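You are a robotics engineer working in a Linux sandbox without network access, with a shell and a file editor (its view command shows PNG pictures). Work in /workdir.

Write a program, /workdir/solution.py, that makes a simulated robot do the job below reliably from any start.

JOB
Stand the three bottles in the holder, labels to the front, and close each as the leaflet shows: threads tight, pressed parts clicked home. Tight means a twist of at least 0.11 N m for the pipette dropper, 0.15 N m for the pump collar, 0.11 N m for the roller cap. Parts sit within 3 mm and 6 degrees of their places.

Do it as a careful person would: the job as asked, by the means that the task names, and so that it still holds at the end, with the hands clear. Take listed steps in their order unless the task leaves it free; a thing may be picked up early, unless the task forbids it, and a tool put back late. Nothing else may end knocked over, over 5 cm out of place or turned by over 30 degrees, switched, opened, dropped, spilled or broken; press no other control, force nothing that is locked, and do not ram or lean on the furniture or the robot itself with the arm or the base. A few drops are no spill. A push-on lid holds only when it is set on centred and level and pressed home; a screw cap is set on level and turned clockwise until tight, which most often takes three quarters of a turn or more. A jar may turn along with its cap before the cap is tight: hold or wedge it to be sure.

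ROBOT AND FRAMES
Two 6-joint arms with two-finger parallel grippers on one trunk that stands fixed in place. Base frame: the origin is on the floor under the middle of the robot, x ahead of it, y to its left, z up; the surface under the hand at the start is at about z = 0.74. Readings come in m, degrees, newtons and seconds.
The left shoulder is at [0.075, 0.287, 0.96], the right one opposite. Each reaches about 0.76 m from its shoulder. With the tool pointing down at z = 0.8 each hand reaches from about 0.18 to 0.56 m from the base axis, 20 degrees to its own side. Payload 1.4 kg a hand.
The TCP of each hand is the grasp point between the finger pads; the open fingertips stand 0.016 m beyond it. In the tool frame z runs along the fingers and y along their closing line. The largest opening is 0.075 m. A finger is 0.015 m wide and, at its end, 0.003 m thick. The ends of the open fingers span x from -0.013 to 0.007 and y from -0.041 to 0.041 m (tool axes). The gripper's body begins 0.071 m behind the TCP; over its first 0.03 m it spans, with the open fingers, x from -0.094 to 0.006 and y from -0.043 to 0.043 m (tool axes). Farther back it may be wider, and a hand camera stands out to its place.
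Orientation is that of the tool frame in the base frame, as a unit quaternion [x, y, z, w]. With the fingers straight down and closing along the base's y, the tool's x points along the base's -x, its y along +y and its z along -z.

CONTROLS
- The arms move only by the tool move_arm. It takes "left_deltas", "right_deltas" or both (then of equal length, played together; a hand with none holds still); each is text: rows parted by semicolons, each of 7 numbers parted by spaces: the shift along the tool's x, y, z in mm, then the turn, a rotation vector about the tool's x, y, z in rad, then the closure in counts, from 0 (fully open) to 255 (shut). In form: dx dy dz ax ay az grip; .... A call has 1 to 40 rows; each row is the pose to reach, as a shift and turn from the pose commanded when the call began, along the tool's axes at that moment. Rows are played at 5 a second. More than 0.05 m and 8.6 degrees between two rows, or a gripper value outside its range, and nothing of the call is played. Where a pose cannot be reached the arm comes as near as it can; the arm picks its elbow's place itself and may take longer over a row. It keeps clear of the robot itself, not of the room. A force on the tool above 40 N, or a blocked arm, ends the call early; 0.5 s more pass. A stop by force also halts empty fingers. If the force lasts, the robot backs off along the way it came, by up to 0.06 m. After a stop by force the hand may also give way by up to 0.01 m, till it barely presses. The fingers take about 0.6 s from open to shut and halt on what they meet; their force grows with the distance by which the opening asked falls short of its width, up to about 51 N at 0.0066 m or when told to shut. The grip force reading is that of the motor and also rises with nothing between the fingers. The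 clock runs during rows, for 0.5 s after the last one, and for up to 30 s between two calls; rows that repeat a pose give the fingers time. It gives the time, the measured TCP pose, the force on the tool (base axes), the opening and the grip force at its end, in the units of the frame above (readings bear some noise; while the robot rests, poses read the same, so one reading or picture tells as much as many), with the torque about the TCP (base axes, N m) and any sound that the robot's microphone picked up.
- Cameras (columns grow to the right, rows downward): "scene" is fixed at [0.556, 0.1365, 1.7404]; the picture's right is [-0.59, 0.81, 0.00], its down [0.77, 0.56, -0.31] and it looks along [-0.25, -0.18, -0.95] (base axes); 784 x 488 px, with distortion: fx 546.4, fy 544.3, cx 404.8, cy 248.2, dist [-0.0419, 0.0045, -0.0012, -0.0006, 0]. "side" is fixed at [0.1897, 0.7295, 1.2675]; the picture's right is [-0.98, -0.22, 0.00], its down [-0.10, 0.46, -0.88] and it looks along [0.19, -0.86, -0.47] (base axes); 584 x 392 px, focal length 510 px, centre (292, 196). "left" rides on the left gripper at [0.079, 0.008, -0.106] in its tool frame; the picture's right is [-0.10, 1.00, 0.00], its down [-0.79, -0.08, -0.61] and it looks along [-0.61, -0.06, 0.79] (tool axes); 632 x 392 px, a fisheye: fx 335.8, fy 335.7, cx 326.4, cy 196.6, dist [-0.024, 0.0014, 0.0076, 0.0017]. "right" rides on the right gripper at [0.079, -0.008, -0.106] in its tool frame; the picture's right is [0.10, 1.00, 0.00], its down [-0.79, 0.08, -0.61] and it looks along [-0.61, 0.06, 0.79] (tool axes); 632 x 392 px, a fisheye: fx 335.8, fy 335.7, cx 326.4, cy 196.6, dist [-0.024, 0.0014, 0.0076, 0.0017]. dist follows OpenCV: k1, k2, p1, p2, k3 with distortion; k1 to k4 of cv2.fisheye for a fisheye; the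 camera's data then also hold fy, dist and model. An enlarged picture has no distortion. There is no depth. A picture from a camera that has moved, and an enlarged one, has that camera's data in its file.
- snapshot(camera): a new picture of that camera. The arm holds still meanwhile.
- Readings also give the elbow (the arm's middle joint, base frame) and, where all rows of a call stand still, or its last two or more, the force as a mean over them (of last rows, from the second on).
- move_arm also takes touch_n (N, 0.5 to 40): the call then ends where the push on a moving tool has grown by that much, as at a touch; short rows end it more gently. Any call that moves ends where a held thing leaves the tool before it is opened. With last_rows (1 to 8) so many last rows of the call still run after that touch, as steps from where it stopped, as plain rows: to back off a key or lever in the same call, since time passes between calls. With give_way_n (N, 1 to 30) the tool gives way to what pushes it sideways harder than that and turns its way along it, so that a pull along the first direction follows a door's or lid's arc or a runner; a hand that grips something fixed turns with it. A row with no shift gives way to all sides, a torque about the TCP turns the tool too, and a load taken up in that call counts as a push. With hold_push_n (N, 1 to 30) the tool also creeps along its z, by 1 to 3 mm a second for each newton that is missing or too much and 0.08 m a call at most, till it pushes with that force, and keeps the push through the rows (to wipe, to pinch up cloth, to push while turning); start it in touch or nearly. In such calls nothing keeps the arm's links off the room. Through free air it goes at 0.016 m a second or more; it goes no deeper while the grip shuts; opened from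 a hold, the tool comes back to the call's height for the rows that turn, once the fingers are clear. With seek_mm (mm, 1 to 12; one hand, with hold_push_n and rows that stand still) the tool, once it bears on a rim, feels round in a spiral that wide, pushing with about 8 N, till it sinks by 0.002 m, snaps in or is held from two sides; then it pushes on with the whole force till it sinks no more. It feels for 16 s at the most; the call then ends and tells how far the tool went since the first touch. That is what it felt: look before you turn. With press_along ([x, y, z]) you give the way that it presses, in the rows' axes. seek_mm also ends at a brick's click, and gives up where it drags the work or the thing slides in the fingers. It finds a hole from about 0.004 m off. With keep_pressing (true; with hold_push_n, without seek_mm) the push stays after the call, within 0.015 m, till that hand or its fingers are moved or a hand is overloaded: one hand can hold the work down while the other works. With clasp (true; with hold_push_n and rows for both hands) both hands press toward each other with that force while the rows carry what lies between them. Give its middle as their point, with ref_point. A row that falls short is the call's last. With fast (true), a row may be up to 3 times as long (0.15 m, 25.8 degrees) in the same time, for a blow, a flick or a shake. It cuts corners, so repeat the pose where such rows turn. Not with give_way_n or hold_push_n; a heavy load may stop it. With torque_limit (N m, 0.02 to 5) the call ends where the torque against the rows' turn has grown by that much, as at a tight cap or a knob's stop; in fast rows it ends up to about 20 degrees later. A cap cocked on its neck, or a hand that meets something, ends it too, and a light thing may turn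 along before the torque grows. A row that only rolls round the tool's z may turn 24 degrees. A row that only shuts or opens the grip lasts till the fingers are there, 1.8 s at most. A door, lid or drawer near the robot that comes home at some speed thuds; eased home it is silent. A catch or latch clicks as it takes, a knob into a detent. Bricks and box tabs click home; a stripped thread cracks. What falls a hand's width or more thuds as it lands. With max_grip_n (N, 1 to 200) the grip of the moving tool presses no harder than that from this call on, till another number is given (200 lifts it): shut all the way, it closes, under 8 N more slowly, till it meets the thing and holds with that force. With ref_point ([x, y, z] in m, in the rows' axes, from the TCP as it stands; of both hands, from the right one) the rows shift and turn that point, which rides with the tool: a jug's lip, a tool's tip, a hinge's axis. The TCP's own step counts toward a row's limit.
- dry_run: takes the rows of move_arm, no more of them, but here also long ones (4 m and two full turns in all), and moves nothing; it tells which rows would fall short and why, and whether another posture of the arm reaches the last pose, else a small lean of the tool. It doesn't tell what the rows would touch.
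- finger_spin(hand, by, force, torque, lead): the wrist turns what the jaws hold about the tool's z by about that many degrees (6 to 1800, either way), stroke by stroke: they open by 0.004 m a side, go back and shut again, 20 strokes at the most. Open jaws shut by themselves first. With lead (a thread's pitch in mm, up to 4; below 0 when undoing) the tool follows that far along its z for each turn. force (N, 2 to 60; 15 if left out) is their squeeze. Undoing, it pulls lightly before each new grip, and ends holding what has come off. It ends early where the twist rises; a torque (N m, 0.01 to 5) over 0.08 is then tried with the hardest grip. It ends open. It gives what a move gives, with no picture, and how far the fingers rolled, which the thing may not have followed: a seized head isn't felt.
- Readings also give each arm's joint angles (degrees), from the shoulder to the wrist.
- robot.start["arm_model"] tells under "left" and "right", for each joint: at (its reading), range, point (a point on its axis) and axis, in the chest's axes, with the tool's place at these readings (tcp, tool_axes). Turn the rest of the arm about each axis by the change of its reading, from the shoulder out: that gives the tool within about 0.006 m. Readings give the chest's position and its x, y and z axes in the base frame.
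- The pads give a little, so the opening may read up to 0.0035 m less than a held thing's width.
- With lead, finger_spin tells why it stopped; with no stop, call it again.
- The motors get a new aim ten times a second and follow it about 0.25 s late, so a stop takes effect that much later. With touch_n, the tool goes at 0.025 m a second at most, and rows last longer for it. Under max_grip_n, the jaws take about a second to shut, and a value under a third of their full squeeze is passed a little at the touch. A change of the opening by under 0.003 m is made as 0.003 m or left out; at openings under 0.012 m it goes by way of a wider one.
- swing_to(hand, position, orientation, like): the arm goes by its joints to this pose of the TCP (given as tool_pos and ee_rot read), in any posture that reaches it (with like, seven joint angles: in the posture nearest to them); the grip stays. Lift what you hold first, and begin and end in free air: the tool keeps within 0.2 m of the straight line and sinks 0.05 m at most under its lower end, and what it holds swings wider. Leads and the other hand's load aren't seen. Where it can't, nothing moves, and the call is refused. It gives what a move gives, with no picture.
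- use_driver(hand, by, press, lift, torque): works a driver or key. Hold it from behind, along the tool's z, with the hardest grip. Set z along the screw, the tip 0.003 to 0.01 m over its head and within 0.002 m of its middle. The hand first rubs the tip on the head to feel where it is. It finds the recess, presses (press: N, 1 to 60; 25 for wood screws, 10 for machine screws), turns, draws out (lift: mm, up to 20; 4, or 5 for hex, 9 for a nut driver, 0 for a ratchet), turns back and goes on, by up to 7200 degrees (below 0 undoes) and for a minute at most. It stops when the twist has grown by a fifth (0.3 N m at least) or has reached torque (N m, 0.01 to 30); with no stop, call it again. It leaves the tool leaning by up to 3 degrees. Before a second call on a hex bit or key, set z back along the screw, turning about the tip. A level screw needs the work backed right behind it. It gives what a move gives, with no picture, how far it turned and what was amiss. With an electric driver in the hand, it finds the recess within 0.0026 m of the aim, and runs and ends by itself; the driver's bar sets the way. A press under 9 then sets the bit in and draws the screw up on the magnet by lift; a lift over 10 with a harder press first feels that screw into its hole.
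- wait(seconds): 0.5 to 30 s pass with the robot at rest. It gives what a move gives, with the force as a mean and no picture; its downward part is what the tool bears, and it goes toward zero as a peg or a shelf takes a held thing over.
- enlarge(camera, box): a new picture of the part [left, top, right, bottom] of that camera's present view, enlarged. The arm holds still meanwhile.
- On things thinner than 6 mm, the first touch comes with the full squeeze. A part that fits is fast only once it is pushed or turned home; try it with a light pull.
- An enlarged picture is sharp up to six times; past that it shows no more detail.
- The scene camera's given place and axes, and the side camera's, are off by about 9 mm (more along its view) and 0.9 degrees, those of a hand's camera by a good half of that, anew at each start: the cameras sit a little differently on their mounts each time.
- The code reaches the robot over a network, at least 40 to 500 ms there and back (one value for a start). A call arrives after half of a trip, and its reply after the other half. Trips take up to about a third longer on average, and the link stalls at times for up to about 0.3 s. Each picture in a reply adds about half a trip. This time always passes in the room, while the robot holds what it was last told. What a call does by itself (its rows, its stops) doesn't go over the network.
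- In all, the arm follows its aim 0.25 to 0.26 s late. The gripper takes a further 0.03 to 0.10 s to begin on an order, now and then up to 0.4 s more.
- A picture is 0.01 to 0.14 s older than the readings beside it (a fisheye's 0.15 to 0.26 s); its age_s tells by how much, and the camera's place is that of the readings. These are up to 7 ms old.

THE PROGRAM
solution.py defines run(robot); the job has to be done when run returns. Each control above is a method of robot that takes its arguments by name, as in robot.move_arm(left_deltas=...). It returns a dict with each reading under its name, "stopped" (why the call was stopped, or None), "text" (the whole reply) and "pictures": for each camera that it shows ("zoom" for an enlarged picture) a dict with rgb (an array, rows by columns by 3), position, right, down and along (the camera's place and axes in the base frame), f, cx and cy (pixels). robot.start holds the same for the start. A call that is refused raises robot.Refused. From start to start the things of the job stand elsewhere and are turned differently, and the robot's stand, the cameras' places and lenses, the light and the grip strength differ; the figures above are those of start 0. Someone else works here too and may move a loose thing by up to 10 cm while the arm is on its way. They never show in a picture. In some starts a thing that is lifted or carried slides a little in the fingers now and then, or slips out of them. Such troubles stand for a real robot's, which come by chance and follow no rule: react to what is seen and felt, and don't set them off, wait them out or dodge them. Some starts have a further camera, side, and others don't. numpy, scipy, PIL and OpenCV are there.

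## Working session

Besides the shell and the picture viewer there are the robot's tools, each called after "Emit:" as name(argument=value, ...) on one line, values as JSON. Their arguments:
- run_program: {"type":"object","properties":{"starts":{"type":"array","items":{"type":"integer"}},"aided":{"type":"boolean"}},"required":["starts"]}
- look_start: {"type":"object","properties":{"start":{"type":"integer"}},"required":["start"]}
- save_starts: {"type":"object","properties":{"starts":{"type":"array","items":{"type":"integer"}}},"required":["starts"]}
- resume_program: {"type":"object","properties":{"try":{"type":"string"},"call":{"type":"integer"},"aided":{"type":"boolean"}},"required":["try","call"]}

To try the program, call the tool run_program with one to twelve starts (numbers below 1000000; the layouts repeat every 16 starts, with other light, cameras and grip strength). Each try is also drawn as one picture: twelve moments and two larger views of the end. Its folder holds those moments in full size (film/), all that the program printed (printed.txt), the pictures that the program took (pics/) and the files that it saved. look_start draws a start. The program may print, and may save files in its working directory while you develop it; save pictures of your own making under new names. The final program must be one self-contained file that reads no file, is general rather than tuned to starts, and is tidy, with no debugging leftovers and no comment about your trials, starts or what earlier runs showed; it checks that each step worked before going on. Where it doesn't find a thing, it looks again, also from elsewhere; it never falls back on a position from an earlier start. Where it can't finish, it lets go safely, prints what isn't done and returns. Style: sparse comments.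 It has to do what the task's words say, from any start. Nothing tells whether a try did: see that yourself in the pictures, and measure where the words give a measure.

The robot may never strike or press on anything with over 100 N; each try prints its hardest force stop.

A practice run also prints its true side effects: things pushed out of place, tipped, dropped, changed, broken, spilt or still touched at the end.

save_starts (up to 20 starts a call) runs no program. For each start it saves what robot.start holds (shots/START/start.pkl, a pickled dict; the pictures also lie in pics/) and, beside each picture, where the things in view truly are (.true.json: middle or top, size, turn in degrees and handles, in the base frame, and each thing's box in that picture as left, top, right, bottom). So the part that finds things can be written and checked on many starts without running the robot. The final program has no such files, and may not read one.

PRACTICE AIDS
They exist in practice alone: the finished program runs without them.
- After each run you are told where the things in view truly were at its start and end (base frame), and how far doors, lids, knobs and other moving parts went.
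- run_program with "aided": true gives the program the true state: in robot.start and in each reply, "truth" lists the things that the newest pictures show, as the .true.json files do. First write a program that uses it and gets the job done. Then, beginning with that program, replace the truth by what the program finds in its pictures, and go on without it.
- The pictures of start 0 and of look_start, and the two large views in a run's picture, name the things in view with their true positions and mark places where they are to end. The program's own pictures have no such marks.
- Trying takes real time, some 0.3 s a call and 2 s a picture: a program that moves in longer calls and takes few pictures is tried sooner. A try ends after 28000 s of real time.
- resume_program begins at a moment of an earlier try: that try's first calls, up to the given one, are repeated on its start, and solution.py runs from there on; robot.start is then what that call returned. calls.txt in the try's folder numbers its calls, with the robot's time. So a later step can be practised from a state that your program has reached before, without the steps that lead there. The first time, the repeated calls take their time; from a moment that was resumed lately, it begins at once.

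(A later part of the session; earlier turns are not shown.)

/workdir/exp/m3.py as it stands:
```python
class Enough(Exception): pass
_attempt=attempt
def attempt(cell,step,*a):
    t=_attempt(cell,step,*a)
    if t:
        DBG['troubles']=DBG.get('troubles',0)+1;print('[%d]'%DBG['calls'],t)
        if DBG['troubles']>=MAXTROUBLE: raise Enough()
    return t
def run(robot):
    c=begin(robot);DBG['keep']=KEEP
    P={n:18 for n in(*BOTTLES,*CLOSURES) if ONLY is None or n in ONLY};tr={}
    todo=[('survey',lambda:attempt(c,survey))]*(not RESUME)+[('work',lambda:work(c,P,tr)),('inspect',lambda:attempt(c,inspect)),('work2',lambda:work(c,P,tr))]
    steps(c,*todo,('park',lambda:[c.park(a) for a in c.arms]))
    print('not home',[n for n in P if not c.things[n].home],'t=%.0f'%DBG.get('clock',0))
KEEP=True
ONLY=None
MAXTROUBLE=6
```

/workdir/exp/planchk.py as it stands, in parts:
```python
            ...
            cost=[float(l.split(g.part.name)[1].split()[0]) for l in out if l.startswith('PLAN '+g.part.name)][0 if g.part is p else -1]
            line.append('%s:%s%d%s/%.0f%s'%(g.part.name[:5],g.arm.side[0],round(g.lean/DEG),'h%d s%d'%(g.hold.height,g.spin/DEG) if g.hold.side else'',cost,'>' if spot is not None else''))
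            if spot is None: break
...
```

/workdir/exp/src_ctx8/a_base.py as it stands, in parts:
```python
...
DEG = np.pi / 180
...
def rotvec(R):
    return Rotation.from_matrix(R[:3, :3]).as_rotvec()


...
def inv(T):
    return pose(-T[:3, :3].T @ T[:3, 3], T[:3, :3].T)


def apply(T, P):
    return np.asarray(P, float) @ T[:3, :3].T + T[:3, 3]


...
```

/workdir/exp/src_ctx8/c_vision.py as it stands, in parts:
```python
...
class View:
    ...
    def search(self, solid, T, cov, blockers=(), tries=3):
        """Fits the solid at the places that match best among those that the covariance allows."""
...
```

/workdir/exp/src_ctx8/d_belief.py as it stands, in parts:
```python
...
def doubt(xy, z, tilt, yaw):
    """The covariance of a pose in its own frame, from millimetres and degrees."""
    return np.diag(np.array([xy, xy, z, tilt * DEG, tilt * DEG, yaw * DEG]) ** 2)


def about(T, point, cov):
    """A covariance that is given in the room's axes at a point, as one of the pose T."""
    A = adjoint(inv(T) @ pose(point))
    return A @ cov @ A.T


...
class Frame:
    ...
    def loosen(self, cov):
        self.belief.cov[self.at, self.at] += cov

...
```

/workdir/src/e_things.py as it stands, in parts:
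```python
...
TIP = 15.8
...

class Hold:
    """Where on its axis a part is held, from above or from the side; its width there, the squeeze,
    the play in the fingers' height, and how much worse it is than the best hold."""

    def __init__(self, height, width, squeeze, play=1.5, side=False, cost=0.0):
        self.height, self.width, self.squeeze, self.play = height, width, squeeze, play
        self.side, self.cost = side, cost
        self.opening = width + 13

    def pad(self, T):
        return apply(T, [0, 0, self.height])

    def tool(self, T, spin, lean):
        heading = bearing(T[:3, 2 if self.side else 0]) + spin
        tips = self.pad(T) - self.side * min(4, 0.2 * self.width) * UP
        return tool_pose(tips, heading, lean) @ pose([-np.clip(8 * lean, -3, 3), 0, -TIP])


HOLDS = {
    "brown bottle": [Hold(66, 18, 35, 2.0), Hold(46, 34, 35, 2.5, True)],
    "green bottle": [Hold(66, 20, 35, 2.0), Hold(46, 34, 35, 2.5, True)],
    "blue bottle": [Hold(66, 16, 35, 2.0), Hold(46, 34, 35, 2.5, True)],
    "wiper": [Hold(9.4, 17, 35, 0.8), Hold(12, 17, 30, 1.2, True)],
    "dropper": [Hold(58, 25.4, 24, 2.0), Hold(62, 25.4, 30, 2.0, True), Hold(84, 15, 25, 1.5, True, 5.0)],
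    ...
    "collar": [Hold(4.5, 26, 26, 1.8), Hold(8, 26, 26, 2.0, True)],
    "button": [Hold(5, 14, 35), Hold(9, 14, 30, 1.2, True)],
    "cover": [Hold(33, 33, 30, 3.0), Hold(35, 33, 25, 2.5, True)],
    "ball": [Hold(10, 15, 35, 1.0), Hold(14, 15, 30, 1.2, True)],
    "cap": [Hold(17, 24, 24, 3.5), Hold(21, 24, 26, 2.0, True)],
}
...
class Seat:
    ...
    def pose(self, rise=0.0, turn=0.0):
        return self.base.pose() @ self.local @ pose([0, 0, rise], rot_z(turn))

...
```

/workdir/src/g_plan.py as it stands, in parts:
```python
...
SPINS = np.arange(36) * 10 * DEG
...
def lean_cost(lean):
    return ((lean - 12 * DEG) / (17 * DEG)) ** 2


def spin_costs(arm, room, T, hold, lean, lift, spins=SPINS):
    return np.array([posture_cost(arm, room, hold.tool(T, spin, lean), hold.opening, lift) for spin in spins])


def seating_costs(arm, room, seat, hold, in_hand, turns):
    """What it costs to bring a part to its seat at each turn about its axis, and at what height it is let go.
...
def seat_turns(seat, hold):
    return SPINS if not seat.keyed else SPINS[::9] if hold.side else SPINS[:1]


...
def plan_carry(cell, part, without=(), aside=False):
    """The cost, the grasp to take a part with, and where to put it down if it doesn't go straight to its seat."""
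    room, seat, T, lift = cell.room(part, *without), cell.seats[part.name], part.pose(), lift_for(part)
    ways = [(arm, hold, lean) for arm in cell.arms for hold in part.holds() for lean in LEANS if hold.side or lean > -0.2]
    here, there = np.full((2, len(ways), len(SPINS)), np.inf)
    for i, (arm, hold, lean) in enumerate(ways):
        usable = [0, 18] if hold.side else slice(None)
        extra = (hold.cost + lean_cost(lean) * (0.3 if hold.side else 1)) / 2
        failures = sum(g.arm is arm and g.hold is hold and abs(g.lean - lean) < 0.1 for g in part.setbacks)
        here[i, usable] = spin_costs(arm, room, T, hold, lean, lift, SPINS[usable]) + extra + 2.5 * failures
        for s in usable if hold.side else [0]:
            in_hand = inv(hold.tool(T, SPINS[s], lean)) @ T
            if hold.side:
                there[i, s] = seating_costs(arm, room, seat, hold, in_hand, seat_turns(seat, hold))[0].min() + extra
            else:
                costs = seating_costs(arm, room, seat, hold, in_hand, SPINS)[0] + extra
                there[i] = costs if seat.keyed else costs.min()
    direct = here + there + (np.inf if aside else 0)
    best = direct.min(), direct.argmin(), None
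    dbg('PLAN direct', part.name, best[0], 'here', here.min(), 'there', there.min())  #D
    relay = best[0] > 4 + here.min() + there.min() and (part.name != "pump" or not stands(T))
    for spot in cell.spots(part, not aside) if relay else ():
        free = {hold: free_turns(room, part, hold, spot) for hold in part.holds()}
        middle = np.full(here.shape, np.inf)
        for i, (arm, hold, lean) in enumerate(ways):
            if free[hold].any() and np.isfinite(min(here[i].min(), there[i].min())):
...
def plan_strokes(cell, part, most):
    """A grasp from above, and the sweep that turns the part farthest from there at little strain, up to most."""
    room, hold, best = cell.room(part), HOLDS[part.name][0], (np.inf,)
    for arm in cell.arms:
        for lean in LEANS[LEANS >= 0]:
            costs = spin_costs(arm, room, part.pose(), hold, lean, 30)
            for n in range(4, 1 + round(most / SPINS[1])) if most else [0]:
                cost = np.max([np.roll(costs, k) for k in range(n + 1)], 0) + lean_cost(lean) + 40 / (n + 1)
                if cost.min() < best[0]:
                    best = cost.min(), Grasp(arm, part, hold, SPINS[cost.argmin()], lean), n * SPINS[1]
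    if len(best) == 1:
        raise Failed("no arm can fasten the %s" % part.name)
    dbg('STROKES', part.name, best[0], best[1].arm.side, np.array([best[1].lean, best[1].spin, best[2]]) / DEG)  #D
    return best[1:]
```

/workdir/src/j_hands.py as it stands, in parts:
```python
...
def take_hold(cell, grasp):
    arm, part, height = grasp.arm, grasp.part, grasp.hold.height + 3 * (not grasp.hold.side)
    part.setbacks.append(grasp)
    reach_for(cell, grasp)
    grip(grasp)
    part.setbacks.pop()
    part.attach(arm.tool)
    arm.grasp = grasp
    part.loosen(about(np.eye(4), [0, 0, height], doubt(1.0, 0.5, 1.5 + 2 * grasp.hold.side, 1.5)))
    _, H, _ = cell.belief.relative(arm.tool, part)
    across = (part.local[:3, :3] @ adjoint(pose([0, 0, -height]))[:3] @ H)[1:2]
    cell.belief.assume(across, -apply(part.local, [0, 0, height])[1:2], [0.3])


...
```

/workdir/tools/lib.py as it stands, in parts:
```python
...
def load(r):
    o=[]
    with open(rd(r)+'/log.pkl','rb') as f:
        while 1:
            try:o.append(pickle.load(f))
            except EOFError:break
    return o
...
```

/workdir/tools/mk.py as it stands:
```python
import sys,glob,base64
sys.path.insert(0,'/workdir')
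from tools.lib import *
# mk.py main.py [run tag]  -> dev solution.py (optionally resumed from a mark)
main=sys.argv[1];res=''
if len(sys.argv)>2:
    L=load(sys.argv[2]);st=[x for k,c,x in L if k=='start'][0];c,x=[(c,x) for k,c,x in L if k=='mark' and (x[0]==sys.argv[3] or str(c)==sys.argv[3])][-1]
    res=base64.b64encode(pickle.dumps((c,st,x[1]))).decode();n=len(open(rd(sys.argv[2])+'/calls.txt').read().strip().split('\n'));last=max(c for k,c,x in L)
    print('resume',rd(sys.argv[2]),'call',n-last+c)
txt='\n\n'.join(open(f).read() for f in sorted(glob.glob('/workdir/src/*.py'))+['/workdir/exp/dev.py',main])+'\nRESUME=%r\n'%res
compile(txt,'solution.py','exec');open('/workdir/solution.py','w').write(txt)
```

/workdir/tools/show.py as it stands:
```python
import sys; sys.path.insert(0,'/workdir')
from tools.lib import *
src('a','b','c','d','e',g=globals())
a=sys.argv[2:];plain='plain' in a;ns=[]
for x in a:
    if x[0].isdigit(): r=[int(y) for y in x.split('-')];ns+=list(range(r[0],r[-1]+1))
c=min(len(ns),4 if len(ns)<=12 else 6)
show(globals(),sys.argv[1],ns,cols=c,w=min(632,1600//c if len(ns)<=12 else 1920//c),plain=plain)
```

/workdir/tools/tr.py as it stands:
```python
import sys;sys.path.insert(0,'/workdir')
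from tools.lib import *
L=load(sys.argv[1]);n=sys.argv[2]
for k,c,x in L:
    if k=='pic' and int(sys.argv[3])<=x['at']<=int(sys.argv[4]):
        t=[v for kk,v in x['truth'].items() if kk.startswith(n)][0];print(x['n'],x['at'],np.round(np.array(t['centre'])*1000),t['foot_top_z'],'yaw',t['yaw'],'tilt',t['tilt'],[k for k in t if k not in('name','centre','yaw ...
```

```bash
cd /workdir && cat > /tmp/t.py <<'E'
import sys,zlib,glob;sys.path.insert(0,'/workdir')
from tools.lib import *
src('a','b','c','d','e',g=globals())
for d in sum([sorted(glob.glob('runs/%03d_*'%int(a))) for a in sys.argv[1:]],[]):
    seq=[];o=[]
    for k,c,x in list(load(d))+[('pic',0,dict(state=None))]:
        if k not in('pic',): continue
        S=x['state'] and pickle.loads(zlib.decompress(x['state']));g=S and [a['grasp'] for a in S['objs'][1:3] if a.get('grasp')]
        if not g or 'bottle' not in g[0][2]:
            if len(seq)>1:
                def low(T): return min(apply(inv(T),[[x_,y,TIP] for x_ in(-6,5) for y in(-20,20)])[:,2])
                A,B=seq[0][0],seq[1][0];o.append('%s l%d low %.1f>%.1f x %.1f>%.1f yaw %.0f'%(seq[0][1][2][:2],seq[0][1][5]/DEG,low(A),low(B),apply(A,[0,0,66])[0],apply(B,[0,0,66])[0],rotvec(inv(A)@B)[2]/DEG))
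            seq=[];continue
        seq.append(([t['local'] for t in S['objs'][3:] if t.get('name')==g[0][2]][0],g[0]))
    print(d[5:],' | '.join(o))
E
python3 /tmp/t.py 28 30;  python3 tools/show.py 30.53 $(python3 tools/tr.py 30.53 brown 36 48 | cut -d' ' -f1 | tr '\n' ' '); python3 tools/tr.py 30.53 brown 36 48
```

```text
028_start49 br l34 low 64.1>64.0 x 2.7>2.6 yaw 0 | gr l28 low 65.0>64.9 x 3.2>2.9 yaw 0 | bl l22 low 66.1>65.5 x 4.6>5.3 yaw 0
028_start50 br l34 low 65.8>65.7 x 2.6>2.6 yaw -0 | gr l34 low 65.3>64.9 x 4.0>3.9 yaw 0 | bl l28 low 65.0>64.8 x 3.2>3.8 yaw -0
028_start53 br l34 low 65.7>65.5 x 4.1>3.7 yaw 2 | gr l34 low 64.2>64.2 x 1.7>1.5 yaw 1 | bl l40 low 65.5>65.1 x 1.6>1.2 yaw 2
028_start56 br l14 low 64.3>63.4 x 0.5>0.3 yaw 0 | gr l14 low 64.4>63.9 x 0.1>-0.0 yaw 0 | bl l14 low 66.3>66.0 x 3.0>3.2 yaw -0
028_start57 
028_start63 br l22 low 63.1>63.1 x 1.2>0.7 yaw 2 | gr l22 low 64.1>63.6 x 2.0>1.8 yaw 1 | bl l34 low 65.7>64.2 x 3.2>3.0 yaw 1
030_start44 br l40 low 67.1>66.4 x 7.8>2.1 yaw -10 | gr l22 low 65.1>65.1 x 4.1>4.1 yaw 0 | gr l22 low 65.7>65.9 x 5.2>4.9 yaw 0 | bl l34 low 65.2>65.0 x 5.9>5.1 yaw -0 | bl l34 low 65.2>65.3 x 2.4>2.2 yaw 0
030_start49 br l34 low 63.7>63.5 x 1.9>1.6 yaw 0 | gr l28 low 64.3>64.0 x 5.0>4.4 yaw -0 | bl l22 low 64.2>64.1 x 2.8>2.7 yaw 1
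030_start50 br l34 low 65.1>64.8 x 4.5>4.3 yaw -0 | gr l34 low 65.3>65.3 x 7.2>7.2 yaw 0 | gr l14 low 65.2>64.9 x 0.6>0.7 yaw -0 | bl l28 low 64.0>63.4 x 4.4>4.0 yaw 0
030_start53 br l14 low 65.3>62.7 x 3.6>10.8 yaw 16 | br l28 low 69.5>68.1 x 2.3>5.8 yaw 1 | gr l34 low 64.1>63.9 x 2.7>2.3 yaw 1 | bl l40 low 66.8>66.1 x 4.7>5.2 yaw 0
030_start56 br l14 low 65.4>64.6 x 2.1>1.9 yaw 0 | gr l14 low 64.8>64.5 x 0.0>0.3 yaw 0 | bl l14 low 63.6>63.1 x 0.4>-0.0 yaw -1
030_start63 br l22 low 63.6>63.4 x 2.3>2.5 yaw -0 | gr l22 low 63.9>63.6 x 1.4>1.5 yaw 0 | bl l34 low 65.4>64.1 x 4.3>4.2 yaw 1
21 36 [527. 104. 781.] [0.744, 0.818] yaw -78.0 tilt 0 ['size']
22 38 [526. 105. 781.] [0.744, 0.818] yaw -77.0 tilt 0 
23 47 [527. 104. 781.] [0.744, 0.818] yaw -77.0 tilt 0 
24 48 [527. 104. 781.] [0.744, 0.818] yaw -77.0 tilt 0 
```

```bash
cd /workdir && cat > /tmp/e.py <<'E'
import sys;sys.path.insert(0,'/workdir')
from tools.ed import *
J='src/j_hands.py';G='src/g_plan.py';F='src/f_arm.py';K='src/k_job.py';E='src/e_things.py';H='src/h_cell.py'
cut(E,'class Hold:','    def pad(self','''class Hold:
    """Where on its axis a part is held, from above or from the side; its width there, the squeeze, the play in the
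    fingers' height, how much worse it is than the best hold, and in how many ways round it can be taken."""

    def __init__(self, height, width, squeeze, play=1.5, side=False, cost=0.0, ways=36):
        self.height, self.width, self.squeeze, self.play = height, width, squeeze, play
        self.side, self.cost = side, cost
        self.spins = slice(0, None, 18 if side else 36 // ways)
        self.opening = width + 13

''')
cut(E,'''    "brown bottle": [Hold(66''','''    "wiper": [Hold''','''    **{name: [Hold(48, 34, 35, 3.5, ways=4), Hold(68, neck, 35, 1.6, cost=6.0), Hold(52, 34, 35, 2.5, True)]
       for name, neck in (("brown bottle", 18), ("green bottle", 20), ("blue bottle", 16))},
''')
sub(E,'Hold(5, 14, 35)','Hold(4, 14, 35)');sub(E,'Hold(33, 33, 30, 3.0)','Hold(26, 33, 30, 3.0)');sub(E,'Hold(17, 24, 24, 3.5)','Hold(14, 24, 24, 3.5)')
cut(G,'''        usable = [0, 18] if hold.side''','''    direct = here''','''        extra = (hold.cost + lean_cost(lean) * (0.3 if hold.side else 1)) / 2
        failures = sum(g.arm is arm and g.hold is hold and abs(g.lean - lean) < 0.1 for g in part.setbacks)
        here[i, hold.spins] = spin_costs(arm, room, T, hold, lean, lift, SPINS[hold.spins]) + extra + 2.5 * failures
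        grips = [inv(hold.tool(T, spin, lean)) @ T for spin in SPINS[hold.spins]]
        there[i, hold.spins] = extra + np.array([
            seating_costs(arm, room, seat, hold, in_hand, seat_turns(seat, hold))[0].min()
            for in_hand in (grips if hold.side or seat.keyed else grips[:1])])
''')
sub(G,'''            costs = spin_costs(arm, room, part.pose(), hold, lean, 30)
''','''            costs = np.full(len(SPINS), np.inf)
            costs[hold.spins] = spin_costs(arm, room, part.pose(), hold, lean, 30, SPINS[hold.spins])
''')
sub(J,'''    part.loosen(about(np.eye(4), [0, 0, height], doubt(1.0, 0.5, 1.5 + 2 * grasp.hold.side, 1.5)))''','''    part.loosen(about(np.eye(4), [0, 0, height], doubt(1.0, 0.5, 2 + 1.5 * grasp.hold.side, 2)))''')
sub('exp/planchk.py',"'h%d s%d'%(g.hold.height,g.spin/DEG) if g.hold.side else''","'h%d s%d'%(g.hold.height,g.spin/DEG) if g.hold.side else 'N'*(g.hold.cost>0)")
E
python3 /tmp/e.py; (timeout 560 python3 exp/planchk.py "brown bottle green bottle blue bottle" 0 1 2 3 4 5 6 7 > /tmp/o1 2>&1 & timeout 560 python3 exp/planchk.py "brown bottle green bottle blue bottle" 8 9 10 11 12 13 14 15 > /tmp/o2 2>&1; wait); cat /tmp/o1 /tmp/o2 | paste - - | cut -c1-200
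```

```text
-- 0 []	   brown:l22/0 green:l22/0 blue :l22/1 1s
-- 1 []	   brown:r34/3 green:l28/2 blue :l22/1 1s
-- 2 []	   brown:r34/4 green:l34/2 blue :l28/1 1s
-- 3 []	   brown:l40/3 green:l34/2 blue :l28/1 1s
-- 4 []	   brown:r40/8> brown:r8/0 green:l28/8> green:r34/2 blue :l40/11> blue :r34/4 4s
-- 5 []	   brown:r40/4 green:r40/5 blue :l8/6> blue :r28/1 6s
-- 6 []	   brown:l15/0 green:l28/2 blue :l8/6> blue :r28/1 3s
-- 7 []	   brown:l28/2 green:l28/2 blue :l15/5> blue :r22/1 2s
-- 8 []	   brown:l15/0 green:l15/0 blue :l15/0 1s
-- 9 []	   brown:r40/4 green:r34/3 blue :l15/5> blue :r22/1 3s
-- 10 []	   brown:l34/3 green:l34/3 blue :l22/7> blue :r34/2 3s
-- 11 []	   brown:l46/8 green:l15/7> green:r40/3 blue :l22/8> blue :r40/3 4s
-- 12 []	   brown:l22/3 green:l15/1 blue :l22/6> blue :l28/1 2s
-- 13 []	   brown:l8/0 green:l15/1 blue :l28/2 1s
-- 14 []	   brown:l40/9> brown:r34/2 green:l15/6> green:l34/2 blue :l15/5> blue :l22/1 6s
-- 15 []	   brown:l22/1 green:l28/1 blue :l34/7> blue :r28/1 2s
```

```bash
cd /workdir && sed -i 's/MAXTROUBLE=6/MAXTROUBLE=8/' exp/m3.py && python3 tools/mk.py exp/m3.py
```

```text
(no output)
```

Emit:
run_program(starts=[44,53,41,42,43,46], aided=true)

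```text
start 44: the program ran to its end; ended at 1013 s after 538 calls; force stops 0; side effects: none; picture: runs/031_start44/film.png
truly, at the start (base frame, m): capping holder middle [0.499, 0.06, 0.758], turned -11.0 degrees; dropper show bottle middle [0.604, 0.236, 0.781], turned -88.0 degrees; spray show bottle middle [0.53, 0.317, 0.781], turned -88.0 degrees; roller show bottle middle [0.605, 0.32, 0.781], turned -88.0 degrees; spray pump middle [0.582, -0.255, 0.789], turned -100.0 degrees; neck wiper middle [0.531, -0.158, 0.75], turned -100.0 degrees; pipette dropper middle [0.524, -0.269, 0.761], turned 15.0 degrees; pump collar middle [0.513, -0.257, 0.751], turned -100.0 degrees; spray button middle [0.45, -0.195, 0.751], turned -100.0 degrees; spray cover middle [0.463, 0.314, 0.767], turned -88.0 degrees; roller ball middle [0.522, -0.208, 0.755], turned -100.0 degrees; roller cap middle [0.489, 0.231, 0.759], turned -88.0 degrees; show bottle tray middle [0.537, 0.275, 0.745], turned -88.0 degrees; closure tray middle [0.517, -0.207, 0.774], turned -100.0 degrees
truly, at the end (base frame, m): capping holder middle [0.499, 0.06, 0.758], turned -11.0 degrees; dropper show bottle middle [0.437, 0.076, 0.791], turned -13.0 degrees; spray show bottle middle [0.499, 0.063, 0.791], turned -11.0 degrees; roller show bottle middle [0.562, 0.051, 0.791], turned -12.0 degrees; spray pump middle [0.499, 0.063, 0.809], turned -78.0 degrees; neck wiper middle [0.437, 0.076, 0.827], turned -55.0 degrees; pipette dropper middle [0.437, 0.076, 0.815], turned -172.0 degrees; pump collar middle [0.499, 0.063, 0.827], turned -60.0 degrees; spray button middle [0.499, 0.063, 0.85], turned -73.0 degrees; spray cover middle [0.499, 0.063, 0.84], turned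 -72.0 degrees; roller ball middle [0.562, 0.051, 0.831], turned -55.0 degrees; roller cap middle [0.562, 0.051, 0.832], turned -103.0 degrees
[381] the cover isn't where it should be
not home [] t=1013

start 53: the program ran to its end; ended at 900 s after 480 calls; force stops 0; side effects: none; picture: runs/031_start53/film.png
truly, at the start (base frame, m): capping holder middle [0.441, -0.154, 0.758], turned 21.0 degrees; dropper show bottle middle [0.527, 0.104, 0.781], turned -76.0 degrees; spray show bottle middle [0.439, 0.169, 0.781], turned -76.0 degrees; roller show bottle middle [0.512, 0.187, 0.781], turned -76.0 degrees; spray pump middle [0.492, -0.384, 0.789], turned -88.0 degrees; neck wiper middle [0.422, -0.3, 0.75], turned -88.0 degrees; pipette dropper middle [0.337, -0.38, 0.756], turned 74.0 degrees; pump collar middle [0.426, -0.4, 0.751], turned -88.0 degrees; spray button middle [0.351, -0.353, 0.751], turned -88.0 degrees; spray cover middle [0.374, 0.153, 0.767], turned -76.0 degrees; roller ball middle [0.424, -0.35, 0.755], turned -88.0 degrees; roller cap middle [0.415, 0.077, 0.759], turned -76.0 degrees; closure tray middle [0.419, -0.35, 0.774], turned -88.0 degrees; face cloth middle [0.596, 0.366, 0.758], its own corners [[0.694, 0.454, 0.756], [0.505, 0.455, 0.747], [0.496, 0.303, 0.747], [0.694, 0.276, 0.751]], 39% lying open; face cloth tray middle [0.595, 0.365, 0.76], turned -90.0 degrees; show bottle tray middle [0.454, 0.13, 0.745], turned -76.0 degrees
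truly, at the end (base frame, m): capping holder middle [0.441, -0.154, 0.758], turned 21.0 degrees; dropper show bottle middle [0.38, -0.173, 0.791], turned 19.0 degrees; spray show bottle middle [0.439, -0.15, 0.791], turned 21.0 degrees; roller show bottle middle [0.499, -0.127, 0.791], turned 19.0 degrees; spray pump middle [0.439, -0.15, 0.809], turned -58.0 degrees; neck wiper middle [0.38, -0.173, 0.827], turned -68.0 degrees; pipette dropper middle [0.38, -0.173, 0.815], turned -41.0 degrees; pump collar middle [0.439, -0.15, 0.827], turned -74.0 degrees; spray button middle [0.439, -0.15, 0.85], turned -56.0 degrees; spray cover middle [0.439, -0.15, 0.84], turned -117.0 degrees; roller ball middle [0.499, -0.127, 0.831], turned -69.0 degrees; roller cap middle [0.499, -0.127, 0.832], turned -103.0 degrees
not home [] t=900

start 41: the program ran to its end; ended at 933 s after 483 calls; force stops 1, the hardest at 40 N; side effects: none; picture: runs/031_start41/film.png
truly, at the start (base frame, m): capping holder middle [0.469, -0.193, 0.758], turned 124.0 degrees; dropper show bottle middle [0.517, 0.06, 0.781], turned -88.0 degrees; spray show bottle middle [0.444, 0.142, 0.781], turned -88.0 degrees; roller show bottle middle [0.519, 0.144, 0.781], turned -88.0 degrees; spray pump middle [0.486, -0.453, 0.789], turned -93.0 degrees; neck wiper middle [0.423, -0.363, 0.75], turned -93.0 degrees; pipette dropper middle [0.358, -0.434, 0.756], turned -3.0 degrees; pump collar middle [0.418, -0.463, 0.751], turned -93.0 degrees; spray button middle [0.348, -0.409, 0.751], turned -93.0 degrees; spray cover middle [0.377, 0.139, 0.767], turned -88.0 degrees; roller ball middle [0.421, -0.413, 0.755], turned -93.0 degrees; roller cap middle [0.402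, 0.056, 0.759], turned -88.0 degrees; closure tray middle [0.416, -0.413, 0.774], turned -93.0 degrees; show bottle leaflet middle [0.689, -0.291, 0.873], turned -90.0 degrees; face cloth middle [0.596, 0.316, 0.758], its own corners [[0.694, 0.404, 0.756], [0.505, 0.405, 0.747], [0.496, 0.253, 0.747], [0.694, 0.226, 0.751]], 39% lying open; face cloth tray middle [0.595, 0.315, 0.76], turned -90.0 degrees
truly, at the end (base frame, m): capping holder middle [0.469, -0.193, 0.758], turned 124.0 degrees; dropper show bottle middle [0.502, -0.249, 0.791], turned 121.0 degrees; spray show bottle middle [0.465, -0.196, 0.791], turned 124.0 degrees; roller show bottle middle [0.43, -0.142, 0.791], turned 122.0 degrees; spray pump middle [0.465, -0.196, 0.809], turned -59.0 degrees; neck wiper middle [0.502, -0.249, 0.827], turned -90.0 degrees; pipette dropper middle [0.502, -0.249, 0.815], turned 24.0 degrees; pump collar middle [0.465, -0.196, 0.827], turned -78.0 degrees; spray button middle [0.465, -0.196, 0.85], turned -57.0 degrees; spray cover middle [0.465, -0.196, 0.84], turned -133.0 degrees; roller ball middle [0.43, -0.142, 0.831], turned -71.0 degrees; roller cap middle [0.43, -0.142, 0.832], turned -106.0 degrees
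not home [] t=933

start 42: the program ran to its end; ended at 1077 s after 476 calls; force stops 0; side effects: none; picture: runs/031_start42/film.png
truly, at the start (base frame, m): capping holder middle [0.478, -0.116, 0.758], turned -64.0 degrees; dropper show bottle middle [0.557, 0.09, 0.781], turned -100.0 degrees; spray show bottle middle [0.503, 0.184, 0.781], turned -100.0 degrees; roller show bottle middle [0.577, 0.172, 0.781], turned -100.0 degrees; spray pump middle [0.545, -0.405, 0.789], turned -88.0 degrees; neck wiper middle [0.475, -0.322, 0.75], turned -88.0 degrees; pipette dropper middle [0.414, -0.499, 0.753], turned -96.0 degrees; pump collar middle [0.479, -0.422, 0.751], turned -88.0 degrees; spray button middle [0.404, -0.375, 0.751], turned -88.0 degrees; spray cover middle [0.437, 0.196, 0.767], turned -100.0 degrees; roller ball middle [0.477, -0.372, 0.755], turned -88.0 degrees; roller cap middle [0.444, 0.109, 0.759], turned -100.0 degrees; closure tray middle [0.472, -0.372, 0.774], turned -88.0 degrees; face cloth middle [0.646, 0.366, 0.758], its own corners [[0.744, 0.454, 0.756], [0.555, 0.455, 0.747], [0.546, 0.303, 0.747], [0.744, 0.276, 0.751]], 39% lying open; show bottle tray middle [0.501, 0.142, 0.745], turned -100.0 degrees; face cloth tray middle [0.645, 0.365, 0.76], turned -90.0 degrees
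truly, at the end (base frame, m): capping holder middle [0.478, -0.116, 0.758], turned -64.0 degrees; dropper show bottle middle [0.454, -0.057, 0.791], turned -66.0 degrees; spray show bottle middle [0.482, -0.115, 0.791], turned -64.0 degrees; roller show bottle middle [0.51, -0.172, 0.791], turned -67.0 degrees; spray pump middle [0.482, -0.115, 0.809], turned -67.0 degrees; neck wiper middle [0.454, -0.057, 0.827], turned -55.0 degrees; pipette dropper middle [0.454, -0.057, 0.815], turned -52.0 degrees; pump collar middle [0.482, -0.115, 0.827], turned -58.0 degrees; spray button middle [0.482, -0.115, 0.85], turned -53.0 degrees; spray cover middle [0.482, -0.115, 0.84], turned -126.0 degrees; roller ball middle [0.51, -0.172, 0.831], turned -66.0 degrees; roller cap middle [0.51, -0.172, 0.832], turned -137.0 degrees
not home [] t=1076

start 43: the program ran to its end; ended at 1181 s after 644 calls; force stops 0; side effects: none; picture: runs/031_start43/film.png
truly, at the start (base frame, m): capping holder middle [0.586, -0.122, 0.758], turned -85.0 degrees; dropper show bottle middle [0.584, 0.105, 0.781], turned -88.0 degrees; spray show bottle middle [0.511, 0.187, 0.781], turned -88.0 degrees; roller show bottle middle [0.586, 0.189, 0.781], turned -88.0 degrees; spray pump middle [0.603, -0.382, 0.789], turned -81.0 degrees; neck wiper middle [0.523, -0.307, 0.75], turned -81.0 degrees; pipette dropper middle [0.461, -0.321, 0.757], turned 155.0 degrees; pump collar middle [0.539, -0.406, 0.751], turned -81.0 degrees; spray button middle [0.459, -0.368, 0.751], turned -81.0 degrees; spray cover middle [0.444, 0.184, 0.767], turned -88.0 degrees; roller ball middle [0.531, -0.357, 0.755], turned -81.0 degrees; roller cap middle [0.469, 0.101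, 0.759], turned -88.0 degrees; closure tray middle [0.526, -0.357, 0.774], turned -81.0 degrees; show bottle tray middle [0.518, 0.145, 0.745], turned -88.0 degrees
truly, at the end (base frame, m): capping holder middle [0.586, -0.122, 0.758], turned -85.0 degrees; dropper show bottle middle [0.584, -0.058, 0.791], turned -87.0 degrees; spray show bottle middle [0.589, -0.121, 0.791], turned -85.0 degrees; roller show bottle middle [0.596, -0.185, 0.791], turned -86.0 degrees; spray pump middle [0.589, -0.121, 0.809], turned -47.0 degrees; neck wiper middle [0.584, -0.058, 0.827], turned -57.0 degrees; pipette dropper middle [0.584, -0.058, 0.815], turned 67.0 degrees; pump collar middle [0.589, -0.121, 0.827], turned -72.0 degrees; spray button middle [0.589, -0.121, 0.85], turned -52.0 degrees; spray cover middle [0.589, -0.121, 0.84], turned -115.0 degrees; roller ball middle [0.596, -0.185, 0.831], turned -78.0 degrees; roller cap middle [0.596, -0.185, 0.832], turned -106.0 degrees
[450] the button isn't where it should be
not home [] t=1181

start 46: the program ran to its end; ended at 1104 s after 529 calls; force stops 0; side effects: none; picture: runs/031_start46/film.png
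truly, at the start (base frame, m): capping holder middle [0.522, -0.071, 0.758], turned 150.0 degrees; dropper show bottle middle [0.582, 0.172, 0.781], turned -78.0 degrees; spray show bottle middle [0.496, 0.239, 0.781], turned -78.0 degrees; roller show bottle middle [0.569, 0.255, 0.781], turned -78.0 degrees; spray pump middle [0.542, -0.306, 0.789], turned -90.0 degrees; neck wiper middle [0.475, -0.22, 0.75], turned -90.0 degrees; pipette dropper middle [0.484, -0.446, 0.753], turned 116.0 degrees; pump collar middle [0.475, -0.32, 0.751], turned -90.0 degrees; spray button middle [0.402, -0.27, 0.751], turned -90.0 degrees; spray cover middle [0.43, 0.224, 0.767], turned -78.0 degrees; roller ball middle [0.475, -0.27, 0.755], turned -90.0 degrees; roller cap middle [0.47, 0.147, 0.759], turned -78.0 degrees; closure tray middle [0.47, -0.27, 0.774], turned -90.0 degrees; show bottle tray middle [0.509, 0.199, 0.745], turned -78.0 degrees
truly, at the end (base frame, m): capping holder middle [0.522, -0.071, 0.758], turned 150.0 degrees; dropper show bottle middle [0.576, -0.106, 0.791], turned 148.0 degrees; spray show bottle middle [0.52, -0.074, 0.791], turned 150.0 degrees; roller show bottle middle [0.465, -0.043, 0.791], turned 148.0 degrees; spray pump middle [0.52, -0.074, 0.809], turned -65.0 degrees; neck wiper middle [0.576, -0.106, 0.827], turned -85.0 degrees; pipette dropper middle [0.576, -0.106, 0.815], turned -156.0 degrees; pump collar middle [0.52, -0.074, 0.827], turned -48.0 degrees; spray button middle [0.52, -0.074, 0.85], turned -70.0 degrees; spray cover middle [0.52, -0.074, 0.84], turned -109.0 degrees; roller ball middle [0.465, -0.043, 0.831], turned -53.0 degrees; roller cap middle [0.465, -0.043, 0.832], turned -93.0 degrees
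not home [] t=1104
```

```bash
cd /workdir; ls v | tr '\n' ' ' | cut -c1-900; grep -n "turn \|height" runs/031_start42/log.txt | grep -v "cost" | cut -c1-150 | tail -32
```

```text
a.jpg a.png b.jpg c.jpg l.png sc0.jpg sc1.jpg sc2.jpg sc3.jpg t.png 
439:[214]   turn -169 dz -1.1 [8.  4.5 1.6] [ 0.12 -0.08  0.1 ] 24.200 <droppe [454 -57 767 866] y155 t0>
443:[217]  height [0.05 0.13 2.14] <droppe [454 -57 767 866] y154 t0>
446:[219]   turn -42 dz -0.5 [-8.7 -5.   2.2] [0.06 0.16 0.1 ] 24.200 <droppe [454 -57 767 866] y113 t0>
447:[220]   turn -42 dz -0.1 [-8.8 -5.2  2.4] [0.04 0.13 0.06] 24.200 <droppe [454 -57 766 866] y72 t0>
448:[221]   turn -41 dz 0.4 [8.7 5.9 2.6] [ 0.16 -0.12  0.09] 24.200 <droppe [454 -57 766 865] y30 t0>
449:[222]   turn -41 dz -0.4 [8.9 5.2 2.5] [ 0.1  -0.09  0.1 ] 24.200 <droppe [454 -57 766 865] y-11 t0>
453:[225]  height [ 0.01 -0.09  0.73] <droppe [454 -57 766 865] y-12 t0>
456:[227]   turn -41 dz -0.6 [-9.2 -6.1  2.2] [0.09 0.15 0.24] 24.200 <droppe [454 -56 766 865] y-51 t1>
572:[288]   turn -179 dz -2.4 [-9.6 -4.6  2.1] [ 0.13 -0.02  0.09] 25.400 <collar [ 482 -115  824  839] y130 t0>
576:[291]  height [-0.42  0.16  4.81] <collar [ 482 -115  824  838] y129 t0>
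586:[296]   turn -179 dz -1.5 [-9.5 -4.9  2. ] [ 0.09 -0.06  0.04] 25.400 <collar [ 483 -115  823  838] y-48 t1>
590:[299]  height [-0.58  0.06  3.16] <collar [ 482 -115  822  837] y-49 t0>
593:[301]   turn -178 dz -1.6 [-8.8 -4.3  2.3] [ 0.05 -0.03  0.09] 25.000 <collar [ 482 -115  821  836] y133 t1>
597:[304]  height [-0.63  0.07  1.65] <collar [ 482 -115  821  836] y132 t0>
600:[306]   turn -44 dz -0.1 [9.3 3.2 2. ] [-0.02  0.07  0.13] 25.000 <collar [ 482 -115  821  835] y88 t0>
601:[307]   turn -44 dz -0.4 [8.4 3.1 1.6] [-0.02  0.1   0.09] 25.000 <collar [ 482 -115  820  835] y44 t0>
602:[308]   turn -44 dz -0.8 [-9.7 -5.3  1.8] [ 0.1  -0.11  0.06] 25.000 <collar [ 483 -115  820  835] y0 t0>
603:[309]   turn -44 dz -0.4 [-8.9 -3.9  1.8] [ 0.07 -0.03  0.11] 25.000 <collar [ 483 -115  820  834] y-44 t0>
607:[312]  height [-0.74  0.01 -0.03] <collar [ 482 -114  820  834] y-43 t0>
610:[314]   turn -42 dz -0.5 [8.5 2.1 2.8] [0.04 0.11 0.46] 25.400 <collar [ 482 -115  819  834] y-60 t0>
866:[443]   turn -159 dz -2.8 [-10.4  -3.2   2. ] [ 0.06 -0.05  0.08] 23.000 <cap [ 511 -173  821  853] y67 t1>
870:[446]  height [-0.12  0.01  4.23] <cap [ 510 -172  821  852] y66 t0>
873:[448]   turn -159 dz -2.0 [-10.5  -4.1   1.3] [ 0.09 -0.07  0.08] 23.000 <cap [ 511 -172  820  851] y-92 t1>
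877:[451]  height [-0.2   0.15  3.57] <cap [ 510 -172  820  851] y-92 t0>
880:[453]   turn -159 dz -2.6 [-9.6 -2.9  0.7] [ 0.08 -0.07  0.08] 23.000 <cap [ 510 -173  819  850] y108 t1>
884:[456]  height [-0.27  0.06  1.79] <cap [ 510 -172  819  850] y108 t0>
887:[458]   turn -52 dz -0.1 [8.9 1.9 2.9] [-0.02 -0.04  0.15] 23.000 <cap [ 511 -173  818  850] y56 t1>
888:[459]   turn -52 dz -0.9 [-9.9 -3.4  1.4] [ 0.07 -0.13  0.15] 23.000 <cap [ 511 -173  818  849] y4 t1>
889:[460]   turn -52 dz -0.7 [-10.5  -3.6   0.7] [ 0.05 -0.12  0.08] 23.000 <cap [ 510 -173  817  849] y-49 t1>
893:[463]  height [-0.29  0.    0.47] <cap [ 510 -172  817  848] y-49 t0>
896:[465]   turn -52 dz -0.8 [8.9 1.6 2.2] [-0.01  0.04  0.11] 23.000 <cap [ 510 -172  817  848] y-101 t0>
897:[466]   turn -51 dz -1.0 [-9.1 -4.7  1.6] [ 0.1  -0.03  0.4 ] 23.000 <cap [ 510 -172  817  848] y-137 t0>
```

```bash
cd /workdir && cat > tools/tq.py <<'E'
import sys,re,glob
for d in sum([sorted(glob.glob('/workdir/runs/%03d_*'%int(a))) for a in sys.argv[1:]],[]):
    seq={}
    for l in open(d+'/log.txt'):
        m=re.search(r'\]   turn (-?\d+) dz \S+ \[.*?\] \[\s*\S+\s+\S+\s+(\S+?)\s*\] \S+ <(\w+) .* y(-?\d+)',l)
        if m: seq.setdefault(m[3],[]).append((int(m[1]),float(m[2]),int(m[4])))
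    o=[]
    for n,s in seq.items():
        k=next((i for i,x in enumerate(s) if x[1]>0.17),len(s)-1);fr=[x[1] for x in s[:k]] or [0]
        o.append('%s %d-%d: '%(n[:3],100*min(fr),100*max(fr))+' '.join('%d/%d:%d'%(-x[0],(s[i+k-1][2]-x[2])%360,100*x[1]) for i,x in enumerate(s[k:])))
    print(d[-11:],' | '.join(o))
E
python3 tools/tq.py 30 31
```

```text
030_start44 
030_start49 dro 8-12: 43/43:24 3/2:21 3/1:26 | col 8-10: 43/17:32 | cap 10-13: 43/44:20 3/3:26 3/3:24 3/3:28
030_start50 dro 6-10: 43/43:18 3/2:21 3/1:22 3/3:24 | col 6-14: 42/18:38 | cap 5-10: 43/44:25
030_start53 dro 7-12: 43/44:26 | col 5-10: 43/13:43
030_start56 dro 6-16: 3/3:19 3/3:22 3/3:23 3/2:25 | col 7-12: 42/18:40 | cap 6-11: 43/44:22 3/3:26
030_start63 dro 6-13: 52/37:26 | col 7-12: 35/13:35 | cap 8-16: 43/16:37
031_start41 dro 7-13: 44/44:23 3/3:25 | col 7-14: 42/0:41 | cap 5-12: 43/43:23
031_start42 dro 6-11: 41/40:24 | col 4-13: 42/16:46 | cap 8-15: 51/36:40
031_start43 dro 8-16: 38/26:31 | col 8-15: 33/20:36 | cap 8-13: 44/43:18 3/3:19 3/4:23 3/3:24 3/2:27
031_start44 dro 7-10: 43/43:18 3/2:23 3/0:20 3/1:28 | col 5-13: 42/42:21 3/3:34 | cap 7-13: 78/77:22 3/4:18 3/3:20 3/3:30
031_start46 dro 6-12: 47/38:37 | col 7-12: 42/10:26 3/1:32 | cap 8-10: 178/179:26
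031_start53 dro 7-11: 43/43:24 3/3:22 3/2:22 3/3:27 | col 6-11: 43/20:22 3/0:15 43/1:18 3/359:16 3/0:21 2/1:42 | cap 3-10: 44/44:19 3/3:27
```

View /workdir/v/l.png

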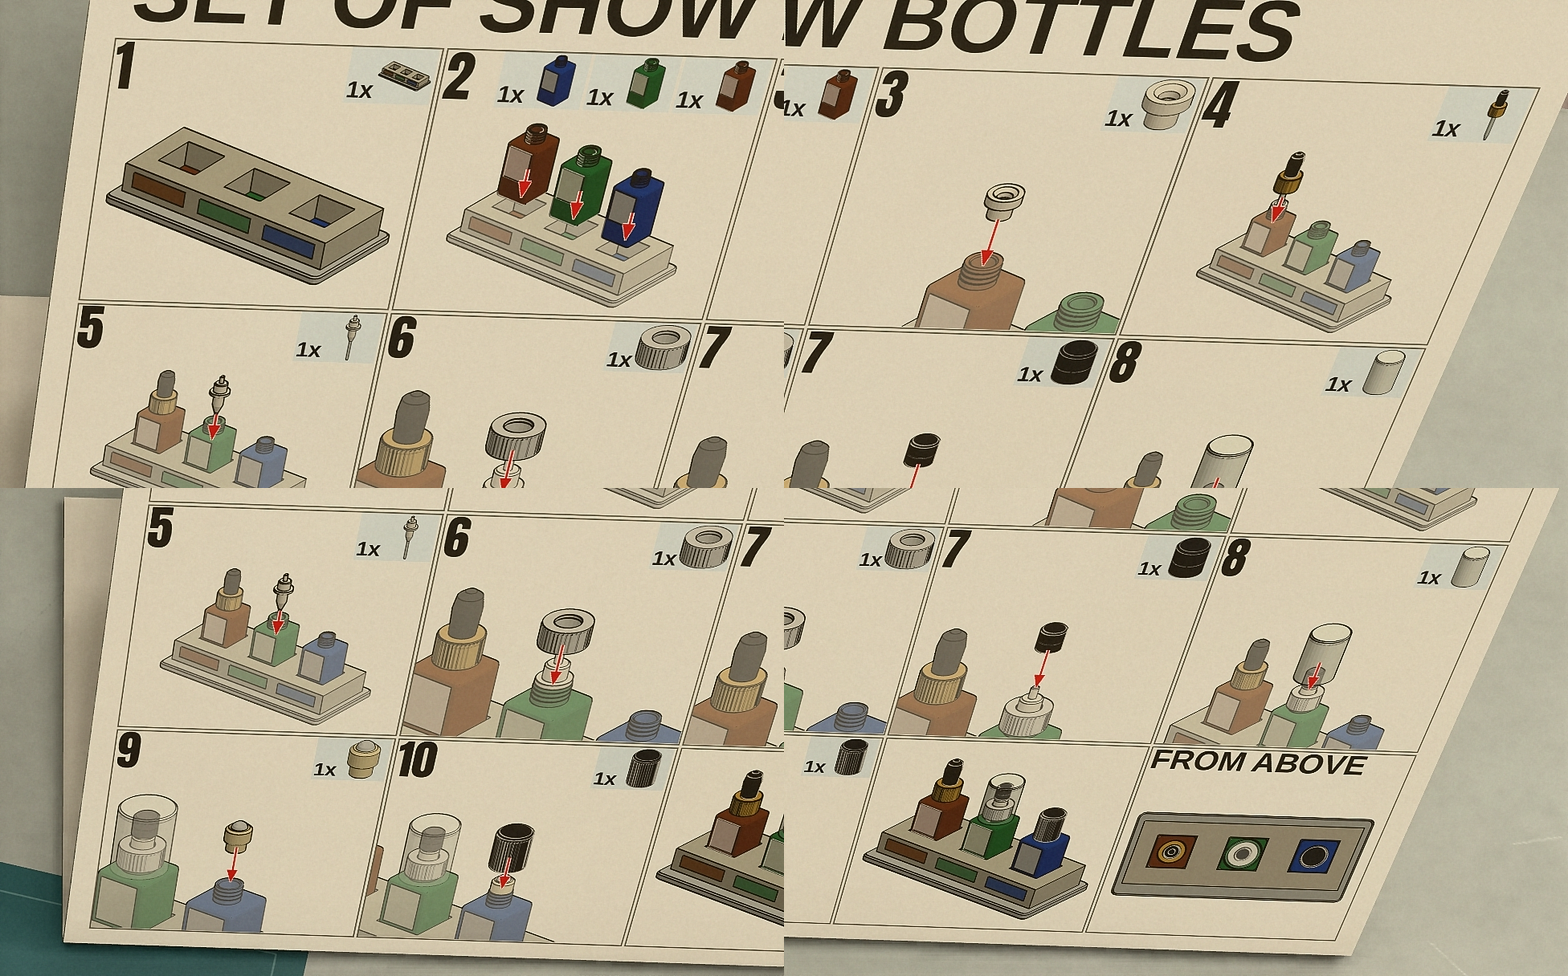

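```bash
cd /workdir && python3 tools/tr.py 31.44 cover 372 390 | cut -c1-70; python3 tools/tr.py 31.43 button 440 456 | cut -c1-70; grep -h "TEXT" runs/031_start41/log.txt | grep -v "stops so far: 1'\]\|snap'\]" | head -3; cat > tools/stat.py <<'E'
import sys,re,glob,collections
# per part: swings, line-ups, close-ins, presses, not-seen
for d in sum([sorted(glob.glob('/workdir/runs/%03d_*'%int(a))) for a in sys.argv[1:]],[]):
    C=collections.OrderedDict();cur=None
    for l in open(d+'/log.txt'):
        m=re.search(r'===== (?:held |over )?(\w+)',l)
        if m: cur=C.setdefault(m[1],collections.Counter())
        for k,p in(('s','swung in'),('l','line up'),('c','close in'),('p',' press '),('n','NOT SEEN (?!rack|grey|white|holder)'),('L','LOOK')):
            if re.search(p,l): cur[k]+=1
    print(d[-11:],' '.join('%s:%s'%(n[:3],''.join('%s%d'%(k,v) for k,v in c.items() if v>dict(s=1,l=3,c=9,p=3,n=0,L=0)[k])) for n,c in C.items() if n not in('work','work2','park','end')))
E
python3 tools/stat.py 30 31
```

```text
133 374 [463. 314. 767.] [0.744, 0.791] yaw -88.0 tilt 0 
134 377 [479. 266. 767.] [0.744, 0.791] yaw -88.0 tilt 0 
135 383 [479. 266. 767.] [0.744, 0.791] yaw -88.0 tilt 0 
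136 384 [479. 266. 767.] [0.744, 0.791] yaw -88.0 tilt 0 
137 386 [479. 266. 767.] [0.744, 0.791] yaw -88.0 tilt 0 
138 387 [479. 266. 767.] [0.744, 0.791] yaw -88.0 tilt 0 
139 389 [479. 266. 767.] [0.744, 0.791] yaw -88.0 tilt 0 
149 444 [ 459. -368.  751.] [0.744, 0.758] yaw -81.0 tilt 0 
150 446 [ 541. -405.  751.] [0.744, 0.758] yaw -85.0 tilt 0 
151 452 [ 541. -405.  751.] [0.744, 0.758] yaw -85.0 tilt 0 
152 455 [ 541. -405.  751.] [0.744, 0.758] yaw -85.0 tilt 0 
153 456 [ 541. -405.  751.] [0.744, 0.758] yaw -85.0 tilt 0 
[415]   TEXT ['heard: snap', 'stopped in row 5 (right hand): the force on the tool passed its limit at 40 N (the readings are from after the stop); the commanded pose is now the measured one']
030_start44 sur:L8 bro:c11n1L1l5 gre:c10n1L1l4 blu: wip:c14
030_start49 sur:L9 bro:l4 gre: blu:l4 wip:l4 dro:c12 pum: col:c16 but:l5 cov:n4 bal: cap:n1 ins:
030_start50 sur:L5 bro: gre:n1 blu: wip: dro: pum: col:n1L2 but: cov:l8n7s2 bal:p5 cap:n1 ins:
030_start53 sur:L5 bro:c47L1l24s4 gre: blu: wip:c10l16s3 dro:c17l23s4 pum:c37l4 col:c17l4 but:l4 cov:n1
030_start56 sur:L5 bro: gre: blu: wip:l6s2 dro:c14 pum: col:c16 but: cov:n2 bal:l5s2 cap:n1 ins:
030_start63 sur:L6 bro: gre:l4 blu: wip:c21n1L1 dro:c12 pum:n1 col:c13 but:l4s2 cov:n2 bal:l9s2p4 cap:c15n1 ins:
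031_start41 sur:L6 bro: gre: blu: wip:p4 dro:c14 pum: col:c14 but: cov:n4 bal:l6s2p6 cap:n1 ins:n2
031_start42 sur:L5 bro:l4 gre:l4 blu:c11 wip: dro:c18 pum: col:c13 but: cov:n2 bal: cap:c12l4n1 ins:
031_start43 sur:L5 bro:c12 gre: blu:c10 wip:l6s2 dro:c22 pum:n1 col:c34l4 but:n3L2 cov:n2 bal: cap:c17n1 ins:
031_start44 sur:L8 bro: gre: blu:c11 wip: dro:c11n1 pum:n2 col:c11 but:l6n5 cov:n4L2l4 bal: cap:c18n1 ins:
031_start46 sur:L7 bro: gre: blu:l4 wip:l4 dro:c14 pum: col:c20l5 but: cov:n2 bal:p4 cap:n1 ins:
031_start53 sur:L6 bro:l4 gre: blu: wip: dro: pum: col:c15 but:l10s2 cov:n2 bal:n1 cap:c10n1 ins:
```

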